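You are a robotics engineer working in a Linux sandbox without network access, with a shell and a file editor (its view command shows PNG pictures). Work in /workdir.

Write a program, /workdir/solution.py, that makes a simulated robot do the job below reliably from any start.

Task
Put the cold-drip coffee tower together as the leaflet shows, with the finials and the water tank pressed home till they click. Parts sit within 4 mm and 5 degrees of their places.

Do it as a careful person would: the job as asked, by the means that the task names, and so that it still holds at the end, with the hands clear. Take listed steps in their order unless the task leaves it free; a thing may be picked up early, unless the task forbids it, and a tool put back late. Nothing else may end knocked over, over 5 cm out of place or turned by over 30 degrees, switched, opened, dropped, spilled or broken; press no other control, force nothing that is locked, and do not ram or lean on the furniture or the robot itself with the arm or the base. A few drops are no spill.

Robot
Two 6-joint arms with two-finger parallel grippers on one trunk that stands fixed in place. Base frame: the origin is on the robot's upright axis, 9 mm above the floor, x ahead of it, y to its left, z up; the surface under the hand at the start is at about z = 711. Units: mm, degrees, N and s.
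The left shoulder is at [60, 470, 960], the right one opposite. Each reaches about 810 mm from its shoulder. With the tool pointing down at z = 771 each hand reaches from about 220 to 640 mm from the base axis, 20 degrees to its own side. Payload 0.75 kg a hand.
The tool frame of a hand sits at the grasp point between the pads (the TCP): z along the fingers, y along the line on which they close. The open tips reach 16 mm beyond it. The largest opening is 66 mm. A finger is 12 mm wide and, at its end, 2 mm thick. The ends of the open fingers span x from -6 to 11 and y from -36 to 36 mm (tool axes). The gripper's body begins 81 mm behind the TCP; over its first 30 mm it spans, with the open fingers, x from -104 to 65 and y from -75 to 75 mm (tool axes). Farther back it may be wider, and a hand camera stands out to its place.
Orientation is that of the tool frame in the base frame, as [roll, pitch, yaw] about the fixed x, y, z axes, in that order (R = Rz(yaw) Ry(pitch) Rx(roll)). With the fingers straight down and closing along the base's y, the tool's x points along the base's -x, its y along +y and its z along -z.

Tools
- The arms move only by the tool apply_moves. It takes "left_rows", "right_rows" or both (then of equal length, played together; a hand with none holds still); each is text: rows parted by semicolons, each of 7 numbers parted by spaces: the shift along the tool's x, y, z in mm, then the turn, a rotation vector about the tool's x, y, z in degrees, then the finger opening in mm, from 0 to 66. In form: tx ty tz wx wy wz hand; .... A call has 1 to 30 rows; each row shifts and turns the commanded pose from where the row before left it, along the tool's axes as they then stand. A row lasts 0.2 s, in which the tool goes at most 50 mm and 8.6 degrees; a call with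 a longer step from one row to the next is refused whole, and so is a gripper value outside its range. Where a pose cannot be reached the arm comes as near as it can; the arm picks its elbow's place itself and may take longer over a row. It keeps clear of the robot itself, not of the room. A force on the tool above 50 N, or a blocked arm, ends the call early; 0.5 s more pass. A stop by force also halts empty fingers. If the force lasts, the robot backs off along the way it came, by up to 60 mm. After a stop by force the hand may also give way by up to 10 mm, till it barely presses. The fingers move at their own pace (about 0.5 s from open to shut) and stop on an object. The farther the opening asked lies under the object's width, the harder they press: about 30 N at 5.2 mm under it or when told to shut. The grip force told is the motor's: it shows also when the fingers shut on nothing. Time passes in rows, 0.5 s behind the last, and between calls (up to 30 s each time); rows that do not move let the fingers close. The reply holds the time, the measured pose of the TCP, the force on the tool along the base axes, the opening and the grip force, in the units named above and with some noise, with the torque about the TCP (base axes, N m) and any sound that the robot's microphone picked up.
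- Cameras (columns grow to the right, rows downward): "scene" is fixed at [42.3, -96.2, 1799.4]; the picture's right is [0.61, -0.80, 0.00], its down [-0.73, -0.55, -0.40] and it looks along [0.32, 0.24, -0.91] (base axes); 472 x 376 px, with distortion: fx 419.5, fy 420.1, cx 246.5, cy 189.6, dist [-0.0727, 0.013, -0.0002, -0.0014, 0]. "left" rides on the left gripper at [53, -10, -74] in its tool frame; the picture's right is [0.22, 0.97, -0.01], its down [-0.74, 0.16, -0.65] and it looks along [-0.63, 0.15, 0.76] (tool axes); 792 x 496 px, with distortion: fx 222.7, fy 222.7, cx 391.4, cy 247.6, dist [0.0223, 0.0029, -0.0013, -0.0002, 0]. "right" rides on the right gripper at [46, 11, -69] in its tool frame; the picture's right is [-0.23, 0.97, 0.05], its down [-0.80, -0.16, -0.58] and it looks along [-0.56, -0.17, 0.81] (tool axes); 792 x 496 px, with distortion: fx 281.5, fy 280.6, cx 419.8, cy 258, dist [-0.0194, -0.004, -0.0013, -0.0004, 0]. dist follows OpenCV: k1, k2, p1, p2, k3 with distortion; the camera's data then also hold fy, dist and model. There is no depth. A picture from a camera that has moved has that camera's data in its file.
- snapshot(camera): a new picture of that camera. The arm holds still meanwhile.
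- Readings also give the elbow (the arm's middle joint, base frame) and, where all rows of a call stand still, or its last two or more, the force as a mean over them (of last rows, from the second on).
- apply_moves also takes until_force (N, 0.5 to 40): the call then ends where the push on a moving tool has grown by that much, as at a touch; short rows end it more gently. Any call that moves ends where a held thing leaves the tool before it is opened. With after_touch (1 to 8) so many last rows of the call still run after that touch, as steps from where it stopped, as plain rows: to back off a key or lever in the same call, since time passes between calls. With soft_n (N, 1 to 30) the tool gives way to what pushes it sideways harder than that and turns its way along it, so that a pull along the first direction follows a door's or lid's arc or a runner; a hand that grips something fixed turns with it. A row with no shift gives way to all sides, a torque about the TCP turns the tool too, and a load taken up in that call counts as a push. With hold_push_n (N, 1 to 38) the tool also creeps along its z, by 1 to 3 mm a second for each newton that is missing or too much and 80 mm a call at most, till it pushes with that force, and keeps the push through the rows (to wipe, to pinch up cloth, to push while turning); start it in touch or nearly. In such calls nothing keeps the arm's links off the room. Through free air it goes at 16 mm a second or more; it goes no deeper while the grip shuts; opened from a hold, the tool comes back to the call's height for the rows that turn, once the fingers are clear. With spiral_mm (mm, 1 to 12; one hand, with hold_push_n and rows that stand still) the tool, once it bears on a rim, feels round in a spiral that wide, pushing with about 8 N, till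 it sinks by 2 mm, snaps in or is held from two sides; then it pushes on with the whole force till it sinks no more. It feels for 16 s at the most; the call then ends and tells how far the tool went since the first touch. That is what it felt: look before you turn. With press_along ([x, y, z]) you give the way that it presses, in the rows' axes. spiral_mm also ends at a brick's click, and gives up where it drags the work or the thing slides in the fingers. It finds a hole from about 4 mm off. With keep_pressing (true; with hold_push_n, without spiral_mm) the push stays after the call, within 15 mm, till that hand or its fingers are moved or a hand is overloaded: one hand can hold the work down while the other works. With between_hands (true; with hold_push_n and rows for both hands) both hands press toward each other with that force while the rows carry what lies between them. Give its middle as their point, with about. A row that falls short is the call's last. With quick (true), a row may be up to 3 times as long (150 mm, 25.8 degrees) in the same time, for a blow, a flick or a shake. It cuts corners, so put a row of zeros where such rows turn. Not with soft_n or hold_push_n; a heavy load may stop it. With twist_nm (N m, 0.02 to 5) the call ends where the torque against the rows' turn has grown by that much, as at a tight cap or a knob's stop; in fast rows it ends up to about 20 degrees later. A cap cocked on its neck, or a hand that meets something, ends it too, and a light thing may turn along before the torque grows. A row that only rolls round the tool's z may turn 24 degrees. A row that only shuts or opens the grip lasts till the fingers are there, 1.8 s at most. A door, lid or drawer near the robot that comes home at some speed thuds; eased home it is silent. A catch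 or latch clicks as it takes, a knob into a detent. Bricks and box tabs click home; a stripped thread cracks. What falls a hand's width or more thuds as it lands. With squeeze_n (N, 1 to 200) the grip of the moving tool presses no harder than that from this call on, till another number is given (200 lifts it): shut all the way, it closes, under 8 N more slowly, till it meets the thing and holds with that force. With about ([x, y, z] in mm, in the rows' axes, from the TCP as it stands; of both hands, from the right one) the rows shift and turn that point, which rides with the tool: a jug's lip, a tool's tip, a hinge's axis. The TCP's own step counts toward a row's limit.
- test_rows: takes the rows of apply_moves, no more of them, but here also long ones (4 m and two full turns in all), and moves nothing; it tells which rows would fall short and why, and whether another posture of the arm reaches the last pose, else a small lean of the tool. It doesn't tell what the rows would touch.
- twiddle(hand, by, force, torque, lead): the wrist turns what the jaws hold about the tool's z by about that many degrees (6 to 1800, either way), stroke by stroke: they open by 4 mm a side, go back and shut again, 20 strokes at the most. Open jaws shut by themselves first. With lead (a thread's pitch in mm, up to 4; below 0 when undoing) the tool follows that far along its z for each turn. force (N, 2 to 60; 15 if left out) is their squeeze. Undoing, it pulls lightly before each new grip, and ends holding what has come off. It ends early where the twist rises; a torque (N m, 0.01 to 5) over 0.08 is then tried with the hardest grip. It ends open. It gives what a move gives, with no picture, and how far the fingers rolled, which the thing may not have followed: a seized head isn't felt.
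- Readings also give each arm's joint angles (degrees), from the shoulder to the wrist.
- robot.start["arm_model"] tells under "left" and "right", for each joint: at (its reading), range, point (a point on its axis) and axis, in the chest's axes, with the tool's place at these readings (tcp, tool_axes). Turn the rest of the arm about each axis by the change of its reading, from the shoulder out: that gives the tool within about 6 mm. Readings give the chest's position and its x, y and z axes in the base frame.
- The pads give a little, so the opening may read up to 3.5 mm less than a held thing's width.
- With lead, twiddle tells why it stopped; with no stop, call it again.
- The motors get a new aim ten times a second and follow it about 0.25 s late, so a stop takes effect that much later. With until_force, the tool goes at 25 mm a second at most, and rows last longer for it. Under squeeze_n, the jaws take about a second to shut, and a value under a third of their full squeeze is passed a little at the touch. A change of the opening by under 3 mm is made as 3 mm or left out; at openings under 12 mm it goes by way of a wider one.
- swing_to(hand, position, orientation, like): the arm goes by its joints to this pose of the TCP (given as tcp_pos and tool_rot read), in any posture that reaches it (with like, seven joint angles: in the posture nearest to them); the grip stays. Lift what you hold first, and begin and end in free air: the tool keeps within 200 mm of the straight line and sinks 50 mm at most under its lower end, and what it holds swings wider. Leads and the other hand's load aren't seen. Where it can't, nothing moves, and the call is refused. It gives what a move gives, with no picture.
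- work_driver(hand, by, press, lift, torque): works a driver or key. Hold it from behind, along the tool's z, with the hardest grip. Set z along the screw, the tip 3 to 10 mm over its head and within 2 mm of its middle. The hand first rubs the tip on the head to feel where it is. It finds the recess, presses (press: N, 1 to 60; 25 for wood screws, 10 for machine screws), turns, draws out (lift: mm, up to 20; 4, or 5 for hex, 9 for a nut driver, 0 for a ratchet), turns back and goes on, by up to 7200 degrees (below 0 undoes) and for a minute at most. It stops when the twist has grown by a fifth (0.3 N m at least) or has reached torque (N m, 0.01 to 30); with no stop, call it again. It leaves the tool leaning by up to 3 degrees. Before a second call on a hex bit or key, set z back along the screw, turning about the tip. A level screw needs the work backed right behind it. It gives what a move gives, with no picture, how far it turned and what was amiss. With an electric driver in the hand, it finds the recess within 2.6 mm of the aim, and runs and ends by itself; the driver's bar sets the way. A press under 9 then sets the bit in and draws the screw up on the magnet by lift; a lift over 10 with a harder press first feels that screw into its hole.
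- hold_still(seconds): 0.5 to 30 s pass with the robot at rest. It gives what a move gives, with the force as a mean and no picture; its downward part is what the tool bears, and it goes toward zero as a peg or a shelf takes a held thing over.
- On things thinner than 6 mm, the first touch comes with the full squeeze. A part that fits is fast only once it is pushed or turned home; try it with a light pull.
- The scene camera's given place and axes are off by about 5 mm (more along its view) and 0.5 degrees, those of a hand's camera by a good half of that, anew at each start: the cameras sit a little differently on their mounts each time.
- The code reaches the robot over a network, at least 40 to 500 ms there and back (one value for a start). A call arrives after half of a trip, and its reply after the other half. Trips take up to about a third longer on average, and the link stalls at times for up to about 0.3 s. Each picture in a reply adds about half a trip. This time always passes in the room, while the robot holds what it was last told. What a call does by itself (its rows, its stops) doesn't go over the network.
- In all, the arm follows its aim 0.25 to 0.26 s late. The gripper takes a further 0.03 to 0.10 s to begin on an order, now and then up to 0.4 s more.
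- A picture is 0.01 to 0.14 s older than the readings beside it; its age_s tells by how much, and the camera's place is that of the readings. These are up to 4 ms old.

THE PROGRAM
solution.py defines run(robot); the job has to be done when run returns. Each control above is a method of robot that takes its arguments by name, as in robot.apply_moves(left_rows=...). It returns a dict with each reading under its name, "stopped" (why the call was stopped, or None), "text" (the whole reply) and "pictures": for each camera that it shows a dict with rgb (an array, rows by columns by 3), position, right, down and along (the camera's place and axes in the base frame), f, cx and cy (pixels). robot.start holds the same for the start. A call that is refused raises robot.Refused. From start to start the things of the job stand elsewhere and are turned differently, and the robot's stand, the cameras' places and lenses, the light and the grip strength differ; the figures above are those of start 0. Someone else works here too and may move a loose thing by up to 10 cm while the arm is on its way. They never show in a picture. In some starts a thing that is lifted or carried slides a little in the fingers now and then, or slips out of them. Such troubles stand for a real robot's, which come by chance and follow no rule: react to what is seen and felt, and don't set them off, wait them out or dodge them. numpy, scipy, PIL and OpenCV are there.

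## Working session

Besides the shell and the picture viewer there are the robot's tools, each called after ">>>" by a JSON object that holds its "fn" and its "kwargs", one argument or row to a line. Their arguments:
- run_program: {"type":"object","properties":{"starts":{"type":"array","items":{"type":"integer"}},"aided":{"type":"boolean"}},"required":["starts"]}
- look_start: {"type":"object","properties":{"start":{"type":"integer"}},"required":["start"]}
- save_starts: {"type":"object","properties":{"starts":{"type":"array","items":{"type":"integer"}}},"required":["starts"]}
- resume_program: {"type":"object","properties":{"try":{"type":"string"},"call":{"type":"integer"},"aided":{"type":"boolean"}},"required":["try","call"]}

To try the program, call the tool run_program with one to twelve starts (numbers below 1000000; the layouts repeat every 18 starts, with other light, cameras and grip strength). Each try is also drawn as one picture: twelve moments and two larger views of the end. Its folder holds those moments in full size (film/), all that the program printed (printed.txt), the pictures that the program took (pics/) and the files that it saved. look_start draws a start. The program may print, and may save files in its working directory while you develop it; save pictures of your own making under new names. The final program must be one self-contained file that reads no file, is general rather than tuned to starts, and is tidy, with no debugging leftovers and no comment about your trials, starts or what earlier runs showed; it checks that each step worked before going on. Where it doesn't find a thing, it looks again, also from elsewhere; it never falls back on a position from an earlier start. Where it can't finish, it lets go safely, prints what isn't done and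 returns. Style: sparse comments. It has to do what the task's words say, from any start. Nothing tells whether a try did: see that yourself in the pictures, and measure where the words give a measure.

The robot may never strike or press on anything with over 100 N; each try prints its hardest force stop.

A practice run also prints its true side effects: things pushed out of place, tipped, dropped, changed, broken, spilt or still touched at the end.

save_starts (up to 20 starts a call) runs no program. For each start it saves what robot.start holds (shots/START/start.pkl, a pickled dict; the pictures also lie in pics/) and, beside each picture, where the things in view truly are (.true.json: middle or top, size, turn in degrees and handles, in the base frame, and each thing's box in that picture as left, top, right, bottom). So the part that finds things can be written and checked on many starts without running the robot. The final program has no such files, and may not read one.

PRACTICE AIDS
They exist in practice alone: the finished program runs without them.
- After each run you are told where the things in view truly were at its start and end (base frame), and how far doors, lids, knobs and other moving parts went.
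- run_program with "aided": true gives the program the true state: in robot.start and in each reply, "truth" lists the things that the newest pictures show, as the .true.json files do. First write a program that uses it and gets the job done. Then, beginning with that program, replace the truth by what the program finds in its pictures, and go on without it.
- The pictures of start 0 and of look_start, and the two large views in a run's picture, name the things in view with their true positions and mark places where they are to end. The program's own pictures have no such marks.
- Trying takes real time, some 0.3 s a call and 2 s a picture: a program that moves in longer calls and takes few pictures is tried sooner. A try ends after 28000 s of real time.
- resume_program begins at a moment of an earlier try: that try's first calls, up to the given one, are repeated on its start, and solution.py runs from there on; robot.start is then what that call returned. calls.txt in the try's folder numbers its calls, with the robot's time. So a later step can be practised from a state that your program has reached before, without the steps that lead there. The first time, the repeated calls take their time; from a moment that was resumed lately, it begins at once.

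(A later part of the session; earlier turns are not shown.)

```bash
cd /workdir; sed -n 305,436p src/h_job.py
```

```text
            if arm.stopped or owed > 4 + firm or (rise > 3 + 3 * firm and owed > 0.8 and len(pushes) > 2):
                return False
        return True


# ---------------------------------------------------------------- the job

# Where each part goes: (what carries it, height of its foot on that, how deep it slides in or on).
SEATS = {"coaster": ("base", 21.8, 3), "beaker": ("coaster", 12, 0), "long post": ("base", 6.8, 15.3),
         "filter shelf": ("base", 127.7, 32.5), "cup": ("filter shelf", -8, 18), "sieve": ("cup", 22, 44),
         "spreader": ("cup", 60.3, 6), "short post": ("long post", 131.2, 22), "valve shelf": ("base", 226.4, 22),
         "finial": ("short post", 98, 12), "valve": ("valve shelf", -16, 26), "tank": ("valve", 33.5, 14),
         "lid": ("tank", 82, 5)}
CLICKS = ("finial", "tank")
TOLERANCES = {"beaker": 2.3, "finial": 5, "tank": 5}
ATTEMPTS, PECKS, HARDEST_PUSH = 14, 8, 38

Seat = namedtuple("Seat", "host offset depth")


def facing(thing, pose, like):
    """The one of a part's equivalent poses that is turned most like another."""
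    rot = pose[:3, :3].T @ like[:3, :3]
    angle = np.arctan2(rot[1, 0] - rot[0, 1], rot[0, 0] + rot[1, 1])
    return pose @ frame(rot_z(angle if thing.kind in GRIPS else angle - wrap(angle, 2 * np.pi / 3)))


class Builder(Rig):
    def seat_pose(self, seat):
        if not seat.host:
            return seat.offset
        spin = rot_z(bearing(self.world.pose(self.base)[:3, 0]))
        return frame(spin, apply(self.world.pose(seat.host), seat.offset * self.world.scale))

    def offset(self, thing, seat):
        pose = self.world.pose(thing)
        return gap(facing(thing, self.seat_pose(seat), pose), pose)

    def sits(self, thing, seat, within):
        off = self.offset(thing, seat)
        return max(norm(off[:2]), off[2], norm(off[3:]) / (1.4 * DEG)) < within

    def choose(self, kind):
        """The loose part of a kind that is nearest to the base, and the free seat farthest from its side."""
        world = self.world
        host, height, depth = SEATS[kind]
        offsets = CORNERS if kind == "long post" else [np.zeros(3)]
        seats = [Seat(thing, offset + height * UP, depth * world.scale) for thing in world.all(host) for offset in offsets]
        seats = [seat for seat in seats
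                 if all(norm(self.offset(thing, seat)[:2]) > 20 for thing in world.all(kind) if thing.built)]
        thing = min((thing for thing in world.all(kind) if not thing.built),
                    key=lambda thing: (not thing.hand, world.pose(thing)[2, 2] < 0.9,
                                       norm(gap(world.pose(thing), world.pose(self.base))[:2])))
        shoulder = SHOULDER[thing.hand or HANDS[bool(world.pose(thing)[1, 3] < 0)]]
        return thing, max(seats, key=lambda seat: norm(self.seat_pose(seat)[:3, 3] - shoulder))

    def sight(self, thing, eyes, slide, tower=()):
        """Measures how a part sits in the hand, allowing for it to have slid and turned between the fingertips."""
        self.feel(thing)
        views = [self.look(eye) for eye in eyes]
        for shift, tilt in ((slide, 2.5 * slide), (4, 10), (4, 20)):
            self.world.jolt([thing], np.r_[shift, slide / 3, shift, np.radians([tilt / 3, tilt, tilt / 3])], 10 * UP)
            if self.observe(views, thing, tower):
                log("  in hand", shown(self.world.local(thing), inverse(thing.grasp.pose)))
                return
        raise Lost(thing)

    def pick(self, thing, grasp, station):
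        world, side, arm = self.world, grasp.side, self.arms[grasp.side]

        def tool():
            return facing(thing, world.pose(thing), station.pose @ inverse(station.grip)) @ station.grip

        def wanted():
            return gap(world.tool(side), tool())[:3]

        self.travel(other(side), HOME)
        self.travel(side, world.joints(side, station.above, station.q))
        arm.rest()
        self.confirm(thing, side)
        arm.opening = station.opening
        back, lift = station.slide, gap(station.pose, station.above)[:3]
        clear = world.cloud(thing)[:, 2].max() + 22 - tool()[2, 3]
        self.glide(side, shifted(tool(), back + min(clear, lift[2]) * UP), 10)
        self.confirm(thing, side)
        if not back.any() and wanted()[2] < -25:
            self.glide(side, shifted(tool(), 10 * UP), 6)
        if not self.inch(side, lambda: wanted() + back, -UP, 6) and wanted()[2] < min(-3, grasp.pad - 11):
            thing.failed.append(grasp)
            self.glide(side, station.above, 9)
            return
        if back.any():
            self.inch(side, wanted, -unit(back), 6, firm=True)
        local = inverse(world.tool(side)) @ tool() @ inverse(grasp.pose)
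        arm.grip(0)
        log("  grip %.1f of %.1f" % (arm.width, grasp.width), shown(local, inverse(grasp.pose)))
        self.feel(thing)
        local[1, 3] -= apply(local @ grasp.pose, 10 * UP)[1]
        world.put(thing, local, np.full(6, 1e-3), hand=side)
        world.jolt([thing], gap(inverse(grasp.pose), inverse(station.grip)) * [0, 0, 0, 0.5, 0.5, 0.5], grasp.pad * UP)
        start = world.tool(side)
        if norm(back) > 20:
            self.glide(side, shifted(start, back + 6 * UP), 5)
        elif norm(lift[:2]) > 25:
            self.glide(side, shifted(start, 22 * UP), 6)
        self.glide(side, shifted(start, lift), 9)
        self.sight(thing, [side], 1.5)

    def clicked(self):
        return any(sound in arm.heard for arm in self.arms.values() for sound in ("snap", "click"))

    def press(self, thing, seat):
        """Bears down harder and harder, holding the tool's line, till the part clicks; takes a new grip if it doesn't."""
        world, side, arm = self.world, thing.hand, self.arms[thing.hand]
        line = world.tool(side)
        for again in range(3):
            if again:
                arm.grip(span(thing.grasp.width))
                self.glide(side, shifted(line, 6 * UP), 4)
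                self.inch(side, lambda: gap(world.tool(side), line)[:3], -UP, 3)
                arm.grip(0)
            for _ in range(18):
                if self.clicked() or arm.force[2] > HARDEST_PUSH:
                    break
                arm.bear_down(4.5, gap(world.tool(side), line) * [0.7, 0.7, 0, 0.7, 0.7, 0.7])
                log("      press", shown(world.tool(side), line), arm.force, arm.width, arm.heard, arm.stopped or "")
                if arm.stopped or self.offset(thing, seat)[2] < -6:
                    break
            arm.relax()
            if self.clicked():
                thing.clicked = True
                return
```

```bash
cd /workdir; cat src/d_arm.py src/e_world.py
```

```text
# ---------------------------------------------------------------- arms

class Arm:
    """Drives one soft arm in joint angles, leading each joint by the lag that its friction causes."""

    def __init__(self, robot, side):
        self.robot, self.side = robot, side
        self.signs = np.array([-1, 1, 1, -1, 1, -1]) if side == "left" else np.ones(6)
        self.heard = ""
        self.read(robot.start)
        self.aim = self.q.copy()
        self.opening = min(self.width, WIDEST)
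        self.mount = inverse(self.pose) @ camera_pose(robot.start["pictures"][side])
        self.way = np.zeros(6)

    def read(self, reply):
        side = self.side
        self.pose = frame(Rotation.from_euler("xyz", reply[side + "_tool_rot"], degrees=True).as_matrix(),
                          reply[side + "_tcp_pos"])
        self.q = np.delete(reply[side + "_joint angles"], 2) * self.signs * DEG
        self.q = self.joints_at(self.pose)
        self.width = reply[side + "_grip_width"]
        self.force = np.array(reply.get(side + "_mean force", reply[side + "_force"]))
        self.stopped = reply.get("stopped") or side + " hand out of reach" in reply.get("text", "")
        self.listen(reply)

    def listen(self, reply):
        self.heard += "".join(line for line in reply.get("text", "").splitlines() if line.startswith("heard"))

    def joints_at(self, pose):
        """The joint readings are coarse; the pose refines them."""
        weight = np.array([1, 1, 1, 60, 60, 60])
        j = jacobian(self.side, self.q) * weight[:, None]
        miss = gap(chain(self.side, self.q)[0], pose) * weight
        return self.q + np.linalg.solve(j.T @ j + 100 * np.eye(6), j.T @ miss)

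    def stretch(self, q):
        """How far out the elbow, the wrist and the tool stand."""
        pose, points, _ = chain(self.side, q)
        return (np.array([points[2], points[3], pose[:3, 3]]) - points[0]) @ rot_z(q[0])[:, 0]

    def lag(self, q, way):
        """How far each joint rests from its aim after turning down (way -1) or up (way 1)."""
        out = self.stretch(q)
        load = out @ LINK_WEIGHTS
        sag = np.array([0, 0.16 + 0.185 * load, 0.36, 0, 0.02 + (out[2] - out[1]) / 900, 0])
        return (sag - way * np.array([0.09, 0.55 + 0.085 * load, 0.36, 0.07, 0.14, 0.07])) * DEG

    def line_to(self, q):
        return list(np.linspace(self.q, q, int(np.abs(q - self.q) @ [25, 25, 16, 9, 9, 8]) + 3)[1:])

    def swing(self, q):
        """Goes to a posture straight through joint space. Rows lift a stretched arm, which falls behind in a swing."""
        stretched = list(itertools.takewhile(lambda at: self.stretch(at) @ LINK_WEIGHTS > 7, self.line_to(q)))
        if stretched and q[1] < self.q[1] - 2 * DEG:
            self.follow(stretched, keep=0.7)
            if self.stopped or np.allclose(stretched[-1], q):
                return
        way = np.where(np.abs(q - self.q) > 0.3 * DEG, np.sign(q - self.q), 0)
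        aim = q - self.lag(q, way)
        pose = chain(self.side, aim)[0]
        try:
            self.read(self.robot.swing_to(
                hand=self.side, position=pose[:3, 3].tolist(),
                orientation=Rotation.from_matrix(pose[:3, :3]).as_euler("xyz", degrees=True).tolist(),
                like=np.insert(aim * self.signs / DEG, 2, 0).tolist()))
            self.way, self.aim = way, self.q - self.lag(self.q, 0) if self.stopped else aim
        except self.robot.Refused as refusal:
            log("  refused", refusal, self.q / DEG, q / DEG)
            self.follow(self.line_to(q), keep=0.7)

    def play(self, aims, **options):
        aims = [q for a, b in zip([self.aim] + aims, aims)
                for q in np.linspace(a, b, int(norm(jacobian(self.side, a) @ (b - a) / LONGEST_ROW)) + 2)[1:]]
        for first in range(0, len(aims), 30):
            rows = []
            for aim in aims[first:first + 30]:
                step = inverse(chain(self.side, self.aim)[0]) @ chain(self.side, aim)[0]
                rows.append(" ".join("%.4f" % v for v in (*step[:3, 3], *turn_of(step[:3, :3]) / DEG, self.opening)))
                self.aim = aim
            self.read(self.robot.apply_moves(**{self.side + "_rows": ";".join(rows)}, **options))
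            if self.stopped:
                self.aim = self.q - self.lag(self.q, 0)
                return

    def follow(self, path, keep=0.0):
        """Goes through joint angles, one row each. Each row keeps a share of the lag that the model doesn't explain."""
        here, aims = self.q, []
        unexplained = self.q - self.aim - self.lag(self.q, self.way)
        for q, ahead in zip(path, path[1:] + path[-1:]):
            self.way = np.where(np.abs(ahead - here) > STILL, np.sign(ahead - here), self.way)
            here = np.where(np.abs(q - here) > STILL, q, here)
            unexplained = unexplained * keep
            aims.append(here - self.lag(here, self.way) - unexplained)
        self.play(aims + aims[-1:])

    def step_for(self, move):
        return joints(self.side, nudged(self.pose, move), self.q) - joints(self.side, self.pose, self.q)

    def shift(self, by):
        self.follow([self.q + self.step_for(np.r_[by, 0, 0, 0])], keep=1)

    def bear_down(self, newtons, move):
        """Presses straight down that much harder, and corrects the pose by a small move."""
        torques = -newtons * jacobian(self.side, self.q)[2] / 1000
        self.play(list(np.linspace(self.aim, self.aim + torques / STIFFNESS + self.step_for(move), 3)[[1, 2, 2]]))

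    def relax(self):
        self.way = np.zeros(6)
        self.play(list(np.linspace(self.aim, self.q - self.lag(self.q, 0), 3)[1:]))

    def grip(self, opening, **options):
        self.opening = float(np.clip(opening, 0, WIDEST))
        self.play([self.aim] * 2, **options)

    def rest(self, seconds=0.5):
        self.read(self.robot.hold_still(seconds=seconds))


# ---------------------------------------------------------------- what is where

SCALE, TABLE = 0, 1
ARM_STATES = {"left": np.arange(2, 19), "right": np.arange(19, 36)}
# Joint offsets, shift and tilt of the arm's foot, shift and turn of its camera.
ARM_DOUBT = np.r_[np.radians([0.8, 0.5, 0.5, 2.5, 1.3, 2.7]), 4, 3, 1.5, [0.3 * DEG] * 2, 3, 3, 3, [0.2 * DEG] * 3]
VIEW_DOUBT = np.r_[[0.2] * 3, [0.07 * DEG] * 3]


def doubt(shift, rise, tilt, spin):
    return np.array([shift, shift, rise, tilt * DEG, tilt * DEG, spin * DEG])


class Thing:
    """A part or fixture. Its states are small motions from its anchor, which rides with the hand that holds it."""

    def __init__(self, kind, shape, index):
        self.kind, self.shape, self.index = kind, shape, index
        self.anchor, self.lean, self.failed = np.eye(4), 0.0, []
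        self.hand = self.grasp = self.seat = self.felt_at = None
        self.built = self.clicked = self.vouched = False


class Outline:
    """The edge points that a view should show, and how they move with the world's states."""

    def __init__(self, world, view, things, spacing=4):
        world.aim(view)
        self.view = view
        poses = {thing: world.pose(thing, view.postures) for thing in world.things}
        parts = [self.trace(thing, poses[thing], world.scale, spacing) for thing in things]
        points, tangents, curve = (np.concatenate(column) for column in zip(*parts))
        owner = np.repeat(np.arange(len(things)), [len(part[0]) for part in parts])
        uv = view.project(points)
        normals = view.normals(points, tangents, uv)
        seen = np.flatnonzero(~world.hidden(points, view.eye, poses))
        # Where the edges of two things run together, neither can claim what the picture shows.
        pairs = seen[cKDTree(np.c_[uv, 8 * normals * normals[:, :1]][seen]).query_pairs(2.8, output_type="ndarray")]
        seen = np.setdiff1d(seen, pairs[owner[pairs[:, 0]] != owner[pairs[:, 1]]])
        points, self.uv, self.normals, self.owner = points[seen], uv[seen], normals[seen], owner[seen]
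        slope = (view.project(points[:, None] + 0.05 * np.eye(3)) - self.uv[:, None]).transpose(0, 2, 1) / 0.05
        wrench = np.dstack([slope, np.cross(points[:, None], slope)])
        camera = world.camera_motion(view)
        self.motion = np.zeros((len(points), 2, len(world.x) + 6))
        for i in np.unique(self.owner):
            rows, thing = self.owner == i, things[i]
            self.motion[rows, :, :-6] = wrench[rows] @ (world.thing_motion(thing, view.postures) - camera)
            self.motion[rows, :, SCALE] = (slope[rows] * (points[rows] - poses[thing][:3, 3])[:, None]).sum(2) / world.scale
            if thing.hand != view.side:
                self.motion[rows, :, -6:] = -wrench[rows] @ lever(-view.eye)
        _, group, count = np.unique(self.owner * 100 + curve[seen], return_inverse=True, return_counts=True)
        self.pixels = norm((slope * self.normals[..., None]).sum(1))
        rough = np.array([thing.shape.rough for thing in things])[self.owner]
        self.weight = 1 / ((0.4 ** 2 + (rough * self.pixels) ** 2) * (1 + count[group] / 12))

    def trace(self, thing, pose, scale, spacing):
        points, tangents, curve = thing.shape.edges(unapply(pose, self.view.eye) / scale)
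        points = apply(pose, points * scale)
        uv = self.view.project(points)
        length = np.cumsum(np.r_[0, spacing, np.minimum(norm(np.diff(uv, axis=0)), spacing)])
        keep = (np.diff(length // spacing) > 0) & self.view.shows(points, uv)
        return points[keep], tangents[keep] @ pose[:3, :3].T, curve[keep]

    def measure(self, reach):
        self.offsets, self.strengths = self.view.crossings(self.uv, self.normals, reach)
        rows = (self.motion * self.normals[..., None]).sum(1)
        self.columns = np.flatnonzero(rows[:, :-6].any(0))
        self.rows, self.motion = np.c_[rows[:, self.columns], rows[:, -6:]], None

    def match(self, step, gate):
        """Each point's distance to its likeliest edge, and how much to trust it."""
        miss = self.offsets - (self.rows @ step)[:, None]
        best = (np.minimum(self.strengths, 10) ** 0.7 * np.exp(-0.5 * (miss / gate) ** 2)).argmax(1)[:, None]
        miss, strength = (np.take_along_axis(a, best, 1)[:, 0] for a in (miss, self.strengths))
        return miss, strength ** 2 / (strength ** 2 + 9) / (1 + (1.3 * miss / gate) ** 2) ** 2


class World:
    """One Gaussian belief over the kit's scale, the table, the arms' errors and every thing's pose."""

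    def __init__(self, arms):
        self.arms, self.things, self.shunned, self.doubted = arms, [], [], []
        self.mean = np.r_[1.01, 719, np.zeros(34)]
        self.cov = np.diag(np.r_[0.05, 8, ARM_DOUBT, ARM_DOUBT] ** 2)
        self.x, self.posterior = self.mean.copy(), self.cov

    @property
    def scale(self):
        return self.x[SCALE]

    @property
    def table(self):
        return self.x[TABLE]

    def all(self, kind):
        return [thing for thing in self.things if thing.kind == kind]

    def postures(self):
        return {side: arm.q for side, arm in self.arms.items()}

    def shape(self, kind):
        return SHAPES.get(kind) or board(*np.divide(FIXTURES[kind], self.scale if kind == "leaflet" else 1))

    def add(self, kind):
        self.things.append(Thing(kind, self.shape(kind), len(self.x) + np.arange(6)))
        self.mean, self.x, self.cov = (np.pad(a, (0, 6)) for a in (self.mean, self.x, self.cov))
        return self.things[-1]

    def put(self, thing, pose, sigmas, hand=None, on=None):
        """Forgets where a thing was. It now is about at pose: in a hand, on another thing or on the table."""
        thing.anchor, thing.hand = pose, hand
        tie = np.zeros((6, len(self.x)))
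        if on:
            arm = pose[:3, 3] - self.pose(on)[:3, 3]
            tie[:, on.index], tie[:3, SCALE] = lever(arm), arm / self.scale
        elif not hand:
            tie[2, [SCALE, TABLE]] = (pose[2, 3] - self.table) / self.scale, 1
        i, shared = thing.index, tie @ self.cov
        self.x[i], self.mean[i] = 0, tie @ (self.mean - self.x)
        self.cov[i], self.cov[:, i] = shared, shared.T
        self.cov[np.ix_(i, i)] = shared @ tie.T + np.diag(sigmas ** 2)

    def carry(self, things, motion):
        for thing in things:
            thing.anchor = motion @ self.local(thing)
            self.x[thing.index] = self.mean[thing.index] = 0

    def loosen(self, index, sigmas):
        self.cov[index, index] += np.square(sigmas)

    def jolt(self, things, sigmas, about=None):
        """Allows for things having moved as one, turning about a point or else the first one's foot."""
        about = self.local(things[0])[:3, 3] if about is None else about
        motion = np.zeros((len(self.x), 6))
        for thing in things:
            motion[thing.index] = lever(self.local(thing)[:3, 3] - about) * sigmas
        self.cov = self.cov + motion @ motion.T

    def commit(self):
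        self.mean, self.cov = self.x.copy(), self.posterior

    def revert(self):
        self.x = self.mean.copy()

    def footing(self, side):
        errors = self.x[ARM_STATES[side]]
        return frame(turn([*errors[9:11], 0]), SHOULDER[side] + errors[6:9]) @ frame(None, -SHOULDER[side])

    def tool(self, side, q=None):
        q = self.arms[side].q if q is None else q
        return self.footing(side) @ chain(side, q + self.x[ARM_STATES[side][:6]])[0]

    def joints(self, side, pose, near=np.zeros(6)):
        return joints(side, inverse(self.footing(side)) @ pose, near) - self.x[ARM_STATES[side][:6]]

    def mount(self, side):
        return nudged(self.arms[side].mount, self.x[ARM_STATES[side][11:]])

    def local(self, thing):
        return nudged(thing.anchor, self.x[thing.index])

    def pose(self, thing, postures=None):
        if thing.hand:
            return self.tool(thing.hand, (postures or self.postures())[thing.hand]) @ self.local(thing)
        return self.local(thing)

    def cloud(self, thing):
        return apply(self.pose(thing), thing.shape.cloud * self.scale)

    def middle(self, thing):
        return apply(self.pose(thing), thing.shape.middle * self.scale)

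    def aim(self, view):
        view.pose = nudged(self.tool(view.side, view.postures[view.side]) @ self.mount(view.side), view.slack)

    def tool_motion(self, side, q):
        """The tool's twist about the base origin for a unit change of each state."""
        out, i = np.zeros((6, len(self.x))), ARM_STATES[side]
        _, points, axes = chain(side, q + self.x[i[:6]])
        out[:, i[:6]] = np.vstack([np.cross(points, axes).T, axes.T])
        out[:, i[6:11]] = lever(-SHOULDER[side])[:, :5]
        return out

    def rider_motion(self, side, q, local, index):
        tool, out = self.tool(side, q), self.tool_motion(side, q)
        out[:, index] = lever(-apply(tool, local[:3, 3])) @ np.kron(np.eye(2), tool[:3, :3])
        return out

    def camera_motion(self, view):
        side = view.side
        return self.rider_motion(side, view.postures[side], self.mount(side), ARM_STATES[side][11:])

    def thing_motion(self, thing, postures):
        if thing.hand:
            return self.rider_motion(thing.hand, postures[thing.hand], self.local(thing), thing.index)
        out = np.zeros((6, len(self.x)))
        out[:, thing.index] = lever(-self.local(thing)[:3, 3])
        return out

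    def hidden(self, points, eye, poses):
        out, rays = np.zeros(len(points), bool), unit(points - eye)
        for thing, pose in poses.items():
            shape = thing.shape
            middle = apply(pose, shape.middle * self.scale) - eye
            near = ~out & ((rays @ middle).clip(0) ** 2 >= middle @ middle - (shape.extent * self.scale) ** 2)
            if near.any() and not shape.clear:
                out[near] = shape.hides(unapply(pose, points[near]) / self.scale, unapply(pose, eye) / self.scale)
        return out

    def view(self, side, picture):
        arm, postures = self.arms[side], self.postures()
        postures[side] = arm.joints_at(camera_pose(picture) @ inverse(arm.mount))
        view = View(side, picture, postures)
        self.aim(view)
        rays = view.rays(4)
        margin = 2 + np.sqrt(np.diag(self.cov)[ARM_STATES[side][11:14]].mean())
        depth = PLATE.depth(view.eye, rays, 4)
        for hand, q in postures.items():
            solids = hand_solids(self.tool(hand, q), self.arms[hand].width)
            for solid, pose in solids[:2 * len(FINGER)] if hand == side else solids + link_solids(hand, q):
                depth = np.minimum(depth, solid.depth(unapply(pose, view.eye), rays @ pose[:3, :3], margin))
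        view.robot_depth = np.pad(depth[2:-2, 2:-2], 2).astype(np.float32)
        return view

    def support(self, views, things, blur):
        """For each thing, the sum of edge support along its outline, and how many points of that are seen from near."""
        total = np.zeros((2, len(things)))
        for view in views:
            outline = Outline(self, view, things)
            near = outline.pixels > 0.6
            for row, values in zip(total, (view.support(outline.uv, outline.normals, blur) * near, near)):
                row += np.bincount(outline.owner, values, len(things))
        return total

    def search(self, views, things, cov, rng):
        """Moves the states, within their doubt, to where the things' outlines lie on edges."""
        outlines = [o for o in (Outline(self, view, things, 6) for view in views) if len(o.uv)]
        if not outlines:
            return
        root = np.linalg.cholesky(cov)
        spread = [o.motion[..., :-6] @ root for o in outlines]
        count = sum(len(s) for s in spread)
        _, size, ways = np.linalg.svd(np.vstack(spread).reshape(2 * count, -1), full_matrices=False)
        size, ways = size[:7] / np.sqrt(count) + 1e-6, ways[:7]
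        best = np.zeros((1, len(ways)))
        for blur, scatter, tries in ((5, np.inf, 3000), (3, 4, 1000), (3, 2, 600), (1.5, 1.2, 600), (1.5, 0.6, 300)):
            if blur > max(1.5, size[0]):
                continue
            step = 1.3 if len(best) == 1 else np.minimum(0.8, scatter / size)
            guesses = np.vstack([best, np.resize(best, (tries, len(ways))) + rng.normal(size=(tries, len(ways))) * step])
            score = sum(o.view.support(o.uv + np.tensordot(guesses, s @ ways.T, (1, 2)), o.normals, blur).sum(1)
                        for o, s in zip(outlines, spread)) / count - 0.003 * (guesses ** 2).sum(1)
            best = guesses[np.argsort(-score)[:20]]
        self.x = self.x + root @ (best[0] @ ways)

    def fit(self, views, things, gates=(2.5, 1.5, 1.0)):
        """Fits all states to the edges. Tells for each thing how much of its outline matched, of how many points."""
        n = len(self.x)
        prior = block_diag(np.linalg.inv(self.cov), *[np.diag(VIEW_DOUBT ** -2)] * len(views))
        for gate in gates:
            outlines = []
            for k, view in enumerate(views):
                outline = Outline(self, view, things)
                if len(outline.uv):
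                    outline.measure(2 * gate + 1)
                    outlines.append((outline, np.r_[outline.columns, n + 6 * k + np.arange(6)]))
            so_far = np.concatenate([self.x - self.mean] + [view.slack for view in views])
            step = np.zeros(len(so_far))
            for _ in range(5):
                info, pull = prior.copy(), -prior @ (so_far + step)
                matched, count = np.zeros((2, len(things)))
                for outline, i in outlines:
                    miss, trust = outline.match(step[i], gate)
                    weighted = outline.rows.T * trust * outline.weight
                    info[np.ix_(i, i)] += weighted @ outline.rows
                    pull[i] += weighted @ miss
                    matched += np.bincount(outline.owner, trust, len(things))
                    count += np.bincount(outline.owner, None, len(things))
                step += np.linalg.solve(info, pull)
            self.x = self.x + step[:n]
            for view, change in zip(views, step[n:].reshape(-1, 6)):
                view.slack = view.slack + change
                self.aim(view)
        cov = np.linalg.inv(info)[:n, :n]
        self.posterior = (cov + cov.T) / 2
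        return {thing: (m / max(c, 1), c) for thing, m, c in zip(things, matched, count)}
```

```bash
cd /workdir; cat src/g_plan.py
```

```text
# ---------------------------------------------------------------- planning

HOME = np.radians([0, -35, 115, 0, 85, 0])
LIMITS = np.radians([[-120, -100, 24, -170, -100, -170], [120, 66, 172, 170, 121, 170]])
# Where the fingers can take each turned part, the usual way first: (height, radius, how far beyond the TCP).
GRIPS = {"coaster": [(9.3, 30, 12), (6, 30, 10)], "beaker": [(58, 28, 9), (35, 28, 11), (12, 28, 11)],
         "long post": [(105, 10, 10), (113, 10, 12), (85, 10, 11), (55, 10, 11), (24, 10, 12), (141, 4, 12)],
         "cup": [(54, 27, 9), (28, 27, 11)], "sieve": [(36.5, 6.5, 11), (18, 3, 11)], "spreader": [(10, 30, 11), (6, 30, 12)],
         "short post": [(73, 10, 10), (80, 10, 12), (55, 10, 11), (32, 10, 11), (9, 10, 12), (100, 4, 12)],
         "finial": [(9, 9, 11)], "valve": [(39, 16.8, 9), (33, 16.8, 12)],
         "tank": [(61, 28.5, 2), (74, 28.5, 9), (40, 28.5, 9)], "lid": [(21, 8, 11), (7.5, 30, 11), (7.5, 30, 5)]}
# The favourite angle between the fingers and a part's axis, where that isn't 20 degrees.
LEANS = {"coaster": 10, "long post": 30, "sieve": 10, "spreader": 10, "short post": 30, "tank": 60}
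# Tilts from which these parts drop back on their foot when they are let go on the table.
TILTS = {"sieve": (20, 35), "lid": (25, 45, 60, 73)}
ROLLERS = ("long post", "short post", "finial")
SHELF_PAD, WALL_GAP = 12.0, 40.0
SIGHT_LINES = np.array([(0, -14, 0), (0, -7, 0), (0, 0, 0), (0, 7, 0), (0, 14, 0), (-20, 0, -15), (-40, 0, -20)])
WORST, DETOUR, LONGEST_PUSH = 30.0, 5.0, 90

Grasp = namedtuple("Grasp", "side pose width pad usual")
Station = namedtuple("Station", "pose grip above slide opening q cost")
Option = namedtuple("Option", "cost grasp stations")
Stroke = namedtuple("Stroke", "side start above q end shift")


class Trouble(Exception):
    pass


def other(side):
    return HANDS[side == "left"]


def holds(thing):
    """Ways to hold a part: (awkwardness, the tool's axes, the point between the pads, width, pad, whether it's usual)."""
    if thing.kind not in GRIPS:
        outer, bore = POST_CIRCLE / 2 + thing.shape.rounding, thing.shape.bore
        places, leans, favourite = [([0, -(outer + bore) / 2, 6.5], outer - bore, SHELF_PAD)], range(-30, 31, 10), 0
    else:
        places = [(UP * height, 2 * radius, pad) for height, radius, pad in GRIPS[thing.kind]]
        leans, favourite = range(0, 171, 10), LEANS.get(thing.kind, 20)
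    for (i, place), lean, roll in itertools.product(enumerate(places), leans, (0, np.pi)):
        cost = ((abs(lean) - favourite) / 25) ** 2 + bool(roll and lean) * (0.5 + abs(lean) / 40)
        yield min(cost, 6 + cost / 6) + 3 * bool(i), tool_rot(np.pi * (lean < 0), abs(lean) * DEG, roll), *place, not i
    for roll in (-np.pi / 2, np.pi / 2) * (thing.kind == "finial"):
        yield 12, tool_rot(0, np.pi / 2, roll), thing.shape.middle, thing.shape.height, 12, False


def grasps(thing, side, scale):
    """Tool poses in the part's frame; each stands for all its turns about the part's axis."""
    for cost, rot, at, width, pad, usual in holds(thing):
        pose = frame(rot, np.multiply(at, scale) - pad * rot[:, 2])
        if min(solid.distance(unapply(pose, thing.shape.cloud * scale)).min() for solid in PALM) > 8:
            failures = sum(old.side == side and norm(gap(old.pose, pose) * [1, 1, 1, 57, 57, 57]) < 15 for old in thing.failed)
            yield Option(cost + 2 * failures, Grasp(side, pose, width * scale, pad, usual), ())


def spins(thing):
    return [frame(rot_z(a * DEG)) for a in range(0, 360, 15 if thing.kind in GRIPS else 120)]


def skews(thing, grasp, pose):
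    """Tool poses in a part's frame from which the closing fingers turn it into a grasp, with the angles."""
    middle = frame(None, apply(grasp.pose, grasp.pad * UP))
    turns = thing.kind in ROLLERS and abs(pose[2, 2]) < 0.4 and abs(grasp.pose[2, 1]) < 0.5
    return [(middle @ frame(rot_x(angle * DEG)) @ inverse(middle) @ grasp.pose, abs(angle)) for angle in (-18, 18, -36, 36) if turns]


def landing(world, thing, pose):
    """Where a part comes to rest that is let go on the table in this pose."""
    if lies_flat(world, thing, pose):
        return pose
    slip = unit(pose[:3, 2] * [1, 1, 0]) * (1 - pose[2, 2]) * thing.shape.radius * 0.9
    return frame(None, np.r_[(pose[:3, 3] - slip)[:2], world.table])


def span(width):
    return min(WIDEST, width + 12)


def strain(q):
    """How awkward a posture is for fine work."""
    room = np.minimum(q - LIMITS[0], LIMITS[1] - q) / DEG
    if room.min() < 0 or abs(q[4]) < 10 * DEG:
        return np.inf
    return (np.exp(-room / 9).sum() * 3 + 6 * np.exp(-(abs(q[4]) / DEG - 10) / 7)
            + 0.25 * q[3] ** 2 + 0.06 * q[5] ** 2)


class Room:
    """What one arm and its load have to keep clear of."""

    def __init__(self, world, side, without=(), other_arm=()):
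        self.world, self.side = world, side
        clouds = [world.cloud(thing) for thing in world.things if thing not in without and thing.hand != side]
        far = other(side)
        for q in other_arm:
            clouds += [apply(pose, solid.cloud) for solid, pose in
                       hand_solids(world.tool(far, q), world.arms[far].width) + link_solids(far, q)]
        self.clouds = clouds = clouds + world.shunned
        self.middles = np.array([cloud.mean(0) for cloud in clouds])
        self.extents = np.array([norm(cloud - cloud.mean(0)).max() for cloud in clouds])
        # The table's top, and the wall behind the leaflet.
        self.bounds = np.r_[UP, -world.table][None]
        for leaflet in world.all("leaflet"):
            front = unit(world.pose(leaflet)[:3, 2] * [1, 1, 0])
            self.bounds = np.vstack([self.bounds, np.r_[front, WALL_GAP - (world.cloud(leaflet) @ front).min()]])

    def distance(self, solid, pose, scale=1.0):
        middle, extent = apply(pose, solid.middle * scale), solid.extent * scale + 45
        own = apply(pose, solid.cloud * scale)
        least = min((own @ self.bounds[:, :3].T + self.bounds[:, 3]).min(), 45)
        if middle[0] - extent < PLATE_EDGE:
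            least = min(least, PLATE.distance(own).min())
        for i in np.flatnonzero(norm(self.middles - middle) < self.extents + extent):
            points = self.clouds[i][norm(self.clouds[i] - middle) < extent]
            if len(points):
                least = min(least, solid.distance(unapply(pose, points) / scale).min() * scale)
        return least

    def off_body(self, q, opening):
        tool = chain(self.side, q)[0]
        if PLATE.distance(tool[:3, 3]) > 280:
            return np.inf
        hand = np.vstack([apply(pose, solid.cloud) for solid, pose in hand_solids(tool, opening)])
        return min(solid.distance(hand).min() for solid in BODY) - PLATE_MARGIN

    def clearances(self, q, opening):
        """Free space round the fingers, and round the rest of the arm."""
        solids = hand_solids(self.world.tool(self.side, q), opening) + link_solids(self.side, q)[1:]
        found = [(solid is FINGER[0], self.distance(solid, pose)) for solid, pose in solids]
        return min(d for tip, d in found if tip), min(self.off_body(q, opening), *(d for tip, d in found if not tip))

    def clearance(self, q, opening, load=None):
        least = min(self.clearances(q, opening))
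        if load:
            shape, local = load
            least = min(least, self.distance(shape, self.world.tool(self.side, q) @ local, self.world.scale))
        return least

    def slide(self, thing, grasp, tool, q):
        """The level shift by which the hand goes in and out round a part that nearly fills it or lies by the plate."""
        back = unit(np.cross(tool[:3, 1], UP))
        back *= np.sign(back[0] if tool[0, 3] < PLATE_EDGE + 110 else back @ (SHOULDER[self.side] - tool[:3, 3]))
        for far in [16 * (grasp.width > WIDEST - 7)] + [30, 45, 60] * (thing.kind in GRIPS):
            column = (self.world.joints(self.side, shifted(tool, far * back + rise * UP), q) for rise in range(0, 120, 20))
            if tool[0, 3] > PLATE_EDGE + 170 or all(self.off_body(at, span(grasp.width)) > 4 for at in column):
                return far * back
        return None

    def way_out(self, tool, q, opening, load, bound, leeway=0.0):
        """The cost of rising from a pose into free air, straight up or else backward, and where that ends."""
        for slant in (0, 0.8):
            for rise in range(35, 180, 20):
                above = shifted(tool, rise * (UP - slant * unit(tool[:3, 2] * [1, 1, 0])))
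                high = self.world.joints(self.side, above, q)
                cost = strain(high) / 2 + 5 * slant
                if cost >= bound or min(self.clearances(high, opening)) + leeway < 4:
                    break
                if self.clearance(high, opening, load) > 24:
                    return cost, above
        return np.inf, None

    def station(self, thing, grasp, pose, bound, sunk, taking):
        """The best way for the hand to stand at a part in this pose, and where above that it is free."""
        world, side, best, options = self.world, self.side, None, []
        leeway = 2.0 if thing.hand == side else 0.0
        overhang = PLATE_EDGE + 30 - apply(pose, thing.shape.cloud * world.scale)[:, 0].min()
        for spin, (grip, skew) in itertools.product(spins(thing), [(grasp.pose, 0)] + skews(thing, grasp, pose) * taking):
            tool = pose @ spin @ grip
            if abs(tool[2, 1]) < 0.55 and tool[2, 2] < 0.4:
                q = world.joints(side, tool, HOME / 2)
                options.append((strain(q) + 8 * tool[2, 1] ** 2 + skew / 4, len(options), tool, q, grip, grasp.width + skew / 3))
        for cost, _, tool, q, grip, girth in sorted(options):
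            if cost >= bound:
                break
            for opening in (span(girth), span(girth - 6)):
                fingers, rest = self.clearances(q, opening)
                if not -3 < fingers < 1.5:
                    break
                cost += 1.5
            slide = self.slide(thing, grasp, tool, q) if fingers + leeway >= 0.5 and rest + leeway >= 4 else None
            if slide is None or slide.any() and min(self.clearances(world.joints(side, shifted(tool, slide), q), opening)) < -leeway:
                continue
            cost += 3 * np.exp(-max(fingers, 0) / 3) + 6 * np.exp(-(rest - 4) / 6) + max(0, norm(slide) - 16) / 15
            start = shifted(tool, [max(overhang, slide[0], 0), 0, sunk])
            extra, above = self.way_out(start, q, opening, (thing.shape, inverse(grasp.pose)), bound - cost, leeway)
            if cost + extra < bound:
                bound = cost + extra
                best = Station(tool, grip, above, slide, opening, q, bound)
        return best

    def route(self, start, goal, opening, load, barred, rng):
        """Postures to swing through, with as wide a margin as there is room for."""
        world, side, stops = self.world, self.side, []
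        for q in (start, goal):
            tool = world.tool(side, q)
            for rise, back in ((60, 0), (130, 0), (130, 50), (230, 0), (220, 100), (40, 110), (130, 200)):
                stops.append(world.joints(side, shifted(tool, rise * UP - back * rot_z(q[0])[:, 0]), q))
            stops += [np.r_[q[0], HOME[1:]], np.r_[q[0], HOME[1:3], q[3:]], np.r_[q[0], np.radians([-35, 95, 0, 70, 0])]]
        for margin in (35, 24, 14):
            stops = [q for q in stops if (q > LIMITS[0]).all() and (q < LIMITS[1]).all()]
            way = self.shortest([start, goal] + stops, opening, load, barred, margin)
            if way:
                return way
            stops += [q + 0.25 * rng.normal(size=6) for q in stops[:20]]
        raise Trouble("the %s arm has no free way" % side)

    def shortest(self, nodes, opening, load, barred, margin):
        """The shortest way from the first posture to the second by way of the others, or None."""
        free = [min(margin, self.clearance(q, opening, load) - 5) for q in nodes[:2]] + [margin] * len(nodes)
        blocked = [any(np.allclose(q, bad, atol=0.03) for bad in barred) for q in nodes]

        def clear(a, b):
            path = np.linspace(nodes[a], nodes[b], int(np.abs(nodes[b] - nodes[a]) @ [20, 20, 15, 8, 8, 4]) + 3)
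            track = np.array([chain(self.side, q)[0][:3, 3] for q in path])
            needed = np.minimum(free[a] + 0.1 * norm(track - track[0]), free[b] + 0.1 * norm(track - track[-1]))
            return (track[:, 2].min() > track[[0, -1], 2].min() - 40
                    and all(self.clearance(q, opening, load) >= min(least, margin) for q, least in zip(path, needed)))

        queue, reached = [(0.0, 0.0, [0])], set()
        while queue:
            _, length, way = heapq.heappop(queue)
            if way[-1] in reached or (len(way) > 1 and not clear(*way[-2:])):
                continue
            if way[-1] == 1:
                return [nodes[i] for i in way[1:]]
            reached.add(way[-1])
            for i, q in enumerate(nodes):
                if not blocked[i] or (i == 1 and len(way) > 1):
                    further = length + 0.5 + np.abs(q - nodes[way[-1]]).max()
                    heapq.heappush(queue, (further + np.abs(nodes[1] - q).max(), further, way + [i]))
        return None


class Planner:
    """Chooses hand, grasp and stations for taking one part to a pose, by way of the table if need be."""

    def __init__(self, world, thing, mat, without=None):
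        self.world, self.thing, self.mat = world, thing, mat
        self.rooms = {side: Room(world, side, [thing, without]) for side in HANDS}
        self.bare = [option for side in HANDS for option in grasps(thing, side, world.scale)]

    def best(self, options, pose, sunk=0.0, bound=WORST):
        """The cheapest of the options once it also has to stand at this pose, or None."""
        found = None
        for cost, grasp, stations in sorted(options, key=lambda option: option.cost):
            taking = not (stations or self.thing.hand)
            station = cost < bound and self.rooms[grasp.side].station(self.thing, grasp, pose, bound - cost, sunk, taking)
            if station:
                bound = cost + station.cost
                found = Option(bound, grasp, stations + (station,))
        return found

    def every(self, pose, sunk=0.0):
        """The options that can stand at this pose; unusual ones only if there are few others."""
        found = []
        for usual in (True, False):
            if len(found) < 6:
                found += filter(None, (self.best([option], pose, sunk) for option in self.bare if option.grasp.usual == usual))
        return found

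    def effort(self):
        option = self.best(self.bare, self.world.pose(self.thing))
        return option.cost if option else 2 * WORST

    def starts(self):
        thing = self.thing
        if thing.hand:
            return [Option(0.0, thing.grasp._replace(pose=inverse(self.world.local(thing))), ())]
        return self.every(self.world.pose(thing))

    def spots(self, mat):
        """Poses in which the part could wait on the table."""
        world, shape, scale = self.world, self.thing.shape, self.world.scale
        taken = np.vstack([world.cloud(thing) for thing in world.things if thing is not self.thing])
        free = cKDTree(taken[:, :2]).query(mat[:, :2])[0] - shape.extent * scale
        reach = np.array([norm((mat - SHOULDER[side])[:, :2]) for side in HANDS])
        places = []
        for awkward in [reach.max(0)] * 5 + list(np.abs(reach - 450)):
            score = awkward - 2 * np.minimum(free, 60) + 1e4 * (free < 6)
            places.append(mat[np.argmin(score + sum(1e3 * (norm(mat - place) < 70) for place in places))])
        now = self.thing.lean
        ways = [(lean, period) for lean, _, period in shape.rests()
                if (shape.stands if not lean else 85 * DEG < lean < max(now, np.pi / 2) + 0.1 or abs(lean - now) < 0.1)]
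        ways += [(tilt * DEG, 2 * np.pi) for tilt in TILTS.get(self.thing.kind, ()) if now > 0.5]
        for (lean, period), place in itertools.product(sorted(ways), places * bool(free.max() >= 6)):
            for angle in np.arange(0, period + 1e-6 * (not period), 45 * DEG):
                rot = rot_z(angle) @ rot_y(lean)
                yield frame(rot, np.r_[(place - rot @ shape.middle * scale)[:2], world.table + shape.depth(lean) * scale])

    def park(self):
        """The option for setting the part down well away from the tower, and the spot."""
        away = norm((self.mat - self.world.pose(self.world.all("base")[0])[:3, 3])[:, :2]) > 200 + self.thing.shape.extent
        starts = self.starts()
        found = [(self.best(starts, spot), spot) for spot in self.spots(self.mat[away])]
        found = [(option, spot) for option, spot in found if option]
        if not found:
            raise Trouble("there is no room to put the %s down" % self.thing.kind)
        return min(found, key=lambda entry: entry[0].cost - 10 * entry[1][2, 2])

    def plan(self, goal, sunk, rng):
        """The option to carry out next, and the spot on the table where it ends, unless it ends at the goal."""
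        starts = self.starts()
        chosen, via = self.best(starts, goal, sunk), None
        bound = chosen.cost - DETOUR if chosen else 2 * WORST
        if bound > DETOUR:
            ends, spots = self.every(goal, sunk), list(self.spots(self.mat))
            least = min([option.cost for option in ends] + [bound])
            for spot in spots:
                first = self.best(starts, spot, 0, bound - least)
                second = first and self.best(ends, landing(self.world, self.thing, spot), 0, bound - first.cost)
                if second:
                    chosen, via, bound = first, spot, first.cost + second.cost
            for spot in sorted(spots, key=lambda spot: 0.1 * rng.random() - spot[2, 2]):
                if ends and not chosen:
                    chosen, via = self.best(starts, spot), spot
        if not chosen:
            raise Trouble("no hand can bring the %s to its place" % self.thing.kind)
        return chosen, via

    def pusher(self, point, way):
        """The best way for shut fingers to come down behind a point and push on: (free length, side, pose, above, posture)."""
        world, options, best = self.world, [], (0,)
        for side, heading, tilt, roll in itertools.product(HANDS, range(0, 360, 30), (5, 25, 42, 56), range(0, 360, 90)):
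            rot = tool_rot(heading * DEG, tilt * DEG, roll * DEG)
            tool = frame(rot, point - 16 * rot[:, 2])
            options.append((strain(world.joints(side, tool, HOME / 2)) + tilt / 20, len(options), side, tool))
        rooms = {side: Room(world, side) for side in HANDS}
        for (cost, _, side, tool), back in itertools.product(sorted(options), (12, 28)):
            if cost > WORST or best[0] == LONGEST_PUSH:
                break
            start, q = shifted(tool, -back * way), world.joints(side, tool, HOME / 2)

            def free(room, by):
                return np.greater(room.clearances(world.joints(side, shifted(start, by), q), 0), (0.5, 4)).all()

            if free(rooms[side], 0) and free(rooms[side], 20 * UP):
                lengths = range(0, LONGEST_PUSH + 1, 15)
                far = max(itertools.takewhile(lambda far: free(self.rooms[side], (far + back - 6) * way), lengths), default=0)
                above = rooms[side].way_out(start, q, 0, None, WORST)[1] if far > best[0] else None
                if above is not None:
                    best = far, side, start, above, q
        return best

    def stroke(self):
        """The straight push that leaves the part easiest to take, or None."""
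        world, shape = self.world, self.thing.shape
        pose, cloud, others = world.pose(self.thing), world.cloud(self.thing), np.vstack(self.rooms["left"].clouds)
        middle, best, bound = cloud.mean(0), None, WORST
        for angle in bearing(pose[:3, 2]) + np.radians(np.arange(0, 360, 30)):
            way, along = rot_z(angle)[:, 0], (cloud - middle) @ rot_z(angle)
            gaps = [shape.distance(unapply(shifted(pose, far * way), others) / world.scale).min() for far in range(0, LONGEST_PUSH + 1, 5)]
            room = 5 * len(list(itertools.takewhile(lambda free: free > min(gaps[0], 4) - 1.5, gaps[1:])))
            rear = along[np.argmin(along[:, 0] + 3 * np.abs(along[:, 1]))]
            point = np.r_[(middle + rear[0] * way)[:2], max(middle[2] + rear[2] - 8, cloud[:, 2].min() + 4.5).clip(0, cloud[:, 2].min() + 20)]
            reach, *pusher = self.pusher(point, way) if room >= 30 else (0,)
            for far in range(30, min(room, reach) + 1, 15):
                after = self.best(self.bare, shifted(pose, far * way), 0, bound - far / 30)
                if after:
                    bound, best = after.cost + far / 30, Stroke(*pusher, point + (far - 6) * way, far * way)
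        return best


def viewpoint(world, side, target, other_arm, steep, load):
    """A posture from which this hand's camera has a near, free and fresh view of a point, or None."""
    room, far, options = Room(world, side, other_arm=other_arm), other(side), []
    poses = {thing: world.pose(thing) for thing in world.things if not thing.hand}
    solids = hand_solids(world.tool(far, other_arm[-1]), world.arms[far].width) + [(PLATE, np.eye(4))]
    for distance, height, swerve in itertools.product((190, 240, 300, 380), (20, 32, 45, 60), range(-60, 61, 20)):
        heading = bearing(target - SHOULDER[side]) + swerve * DEG
        ray = rot_z(heading) @ rot_y(height * DEG)[:, 0]
        eye, rot = target - distance * ray, tool_rot(heading, (72 - height) * DEG)
        q = world.joints(side, frame(rot, eye - rot @ world.mount(side)[:3, 3]), HOME)
        if (q > LIMITS[0] + 0.05).all() and (q < LIMITS[1] - 0.05).all() and abs(q[4]) > 8 * DEG:
            points = target - 25 * ray + SIGHT_LINES @ rot_z(heading).T
            hidden = world.hidden(points, eye, poses)
            for solid, pose in solids:
                hidden |= solid.depth(unapply(pose, eye), unit(points - eye) @ pose[:3, :3], 5) < distance
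            stale = norm(eye - (world.tool(side) @ world.mount(side))[:3, 3]) < 50
            cost = distance / 100 + abs(height - steep) / 25 + abs(swerve) / 80 + 5 * hidden.mean() + 2 * stale
            options.append((cost, len(options), q))
    return next((q for _, _, q in sorted(options) if room.clearance(q, WIDEST, load) > 40), None)
```

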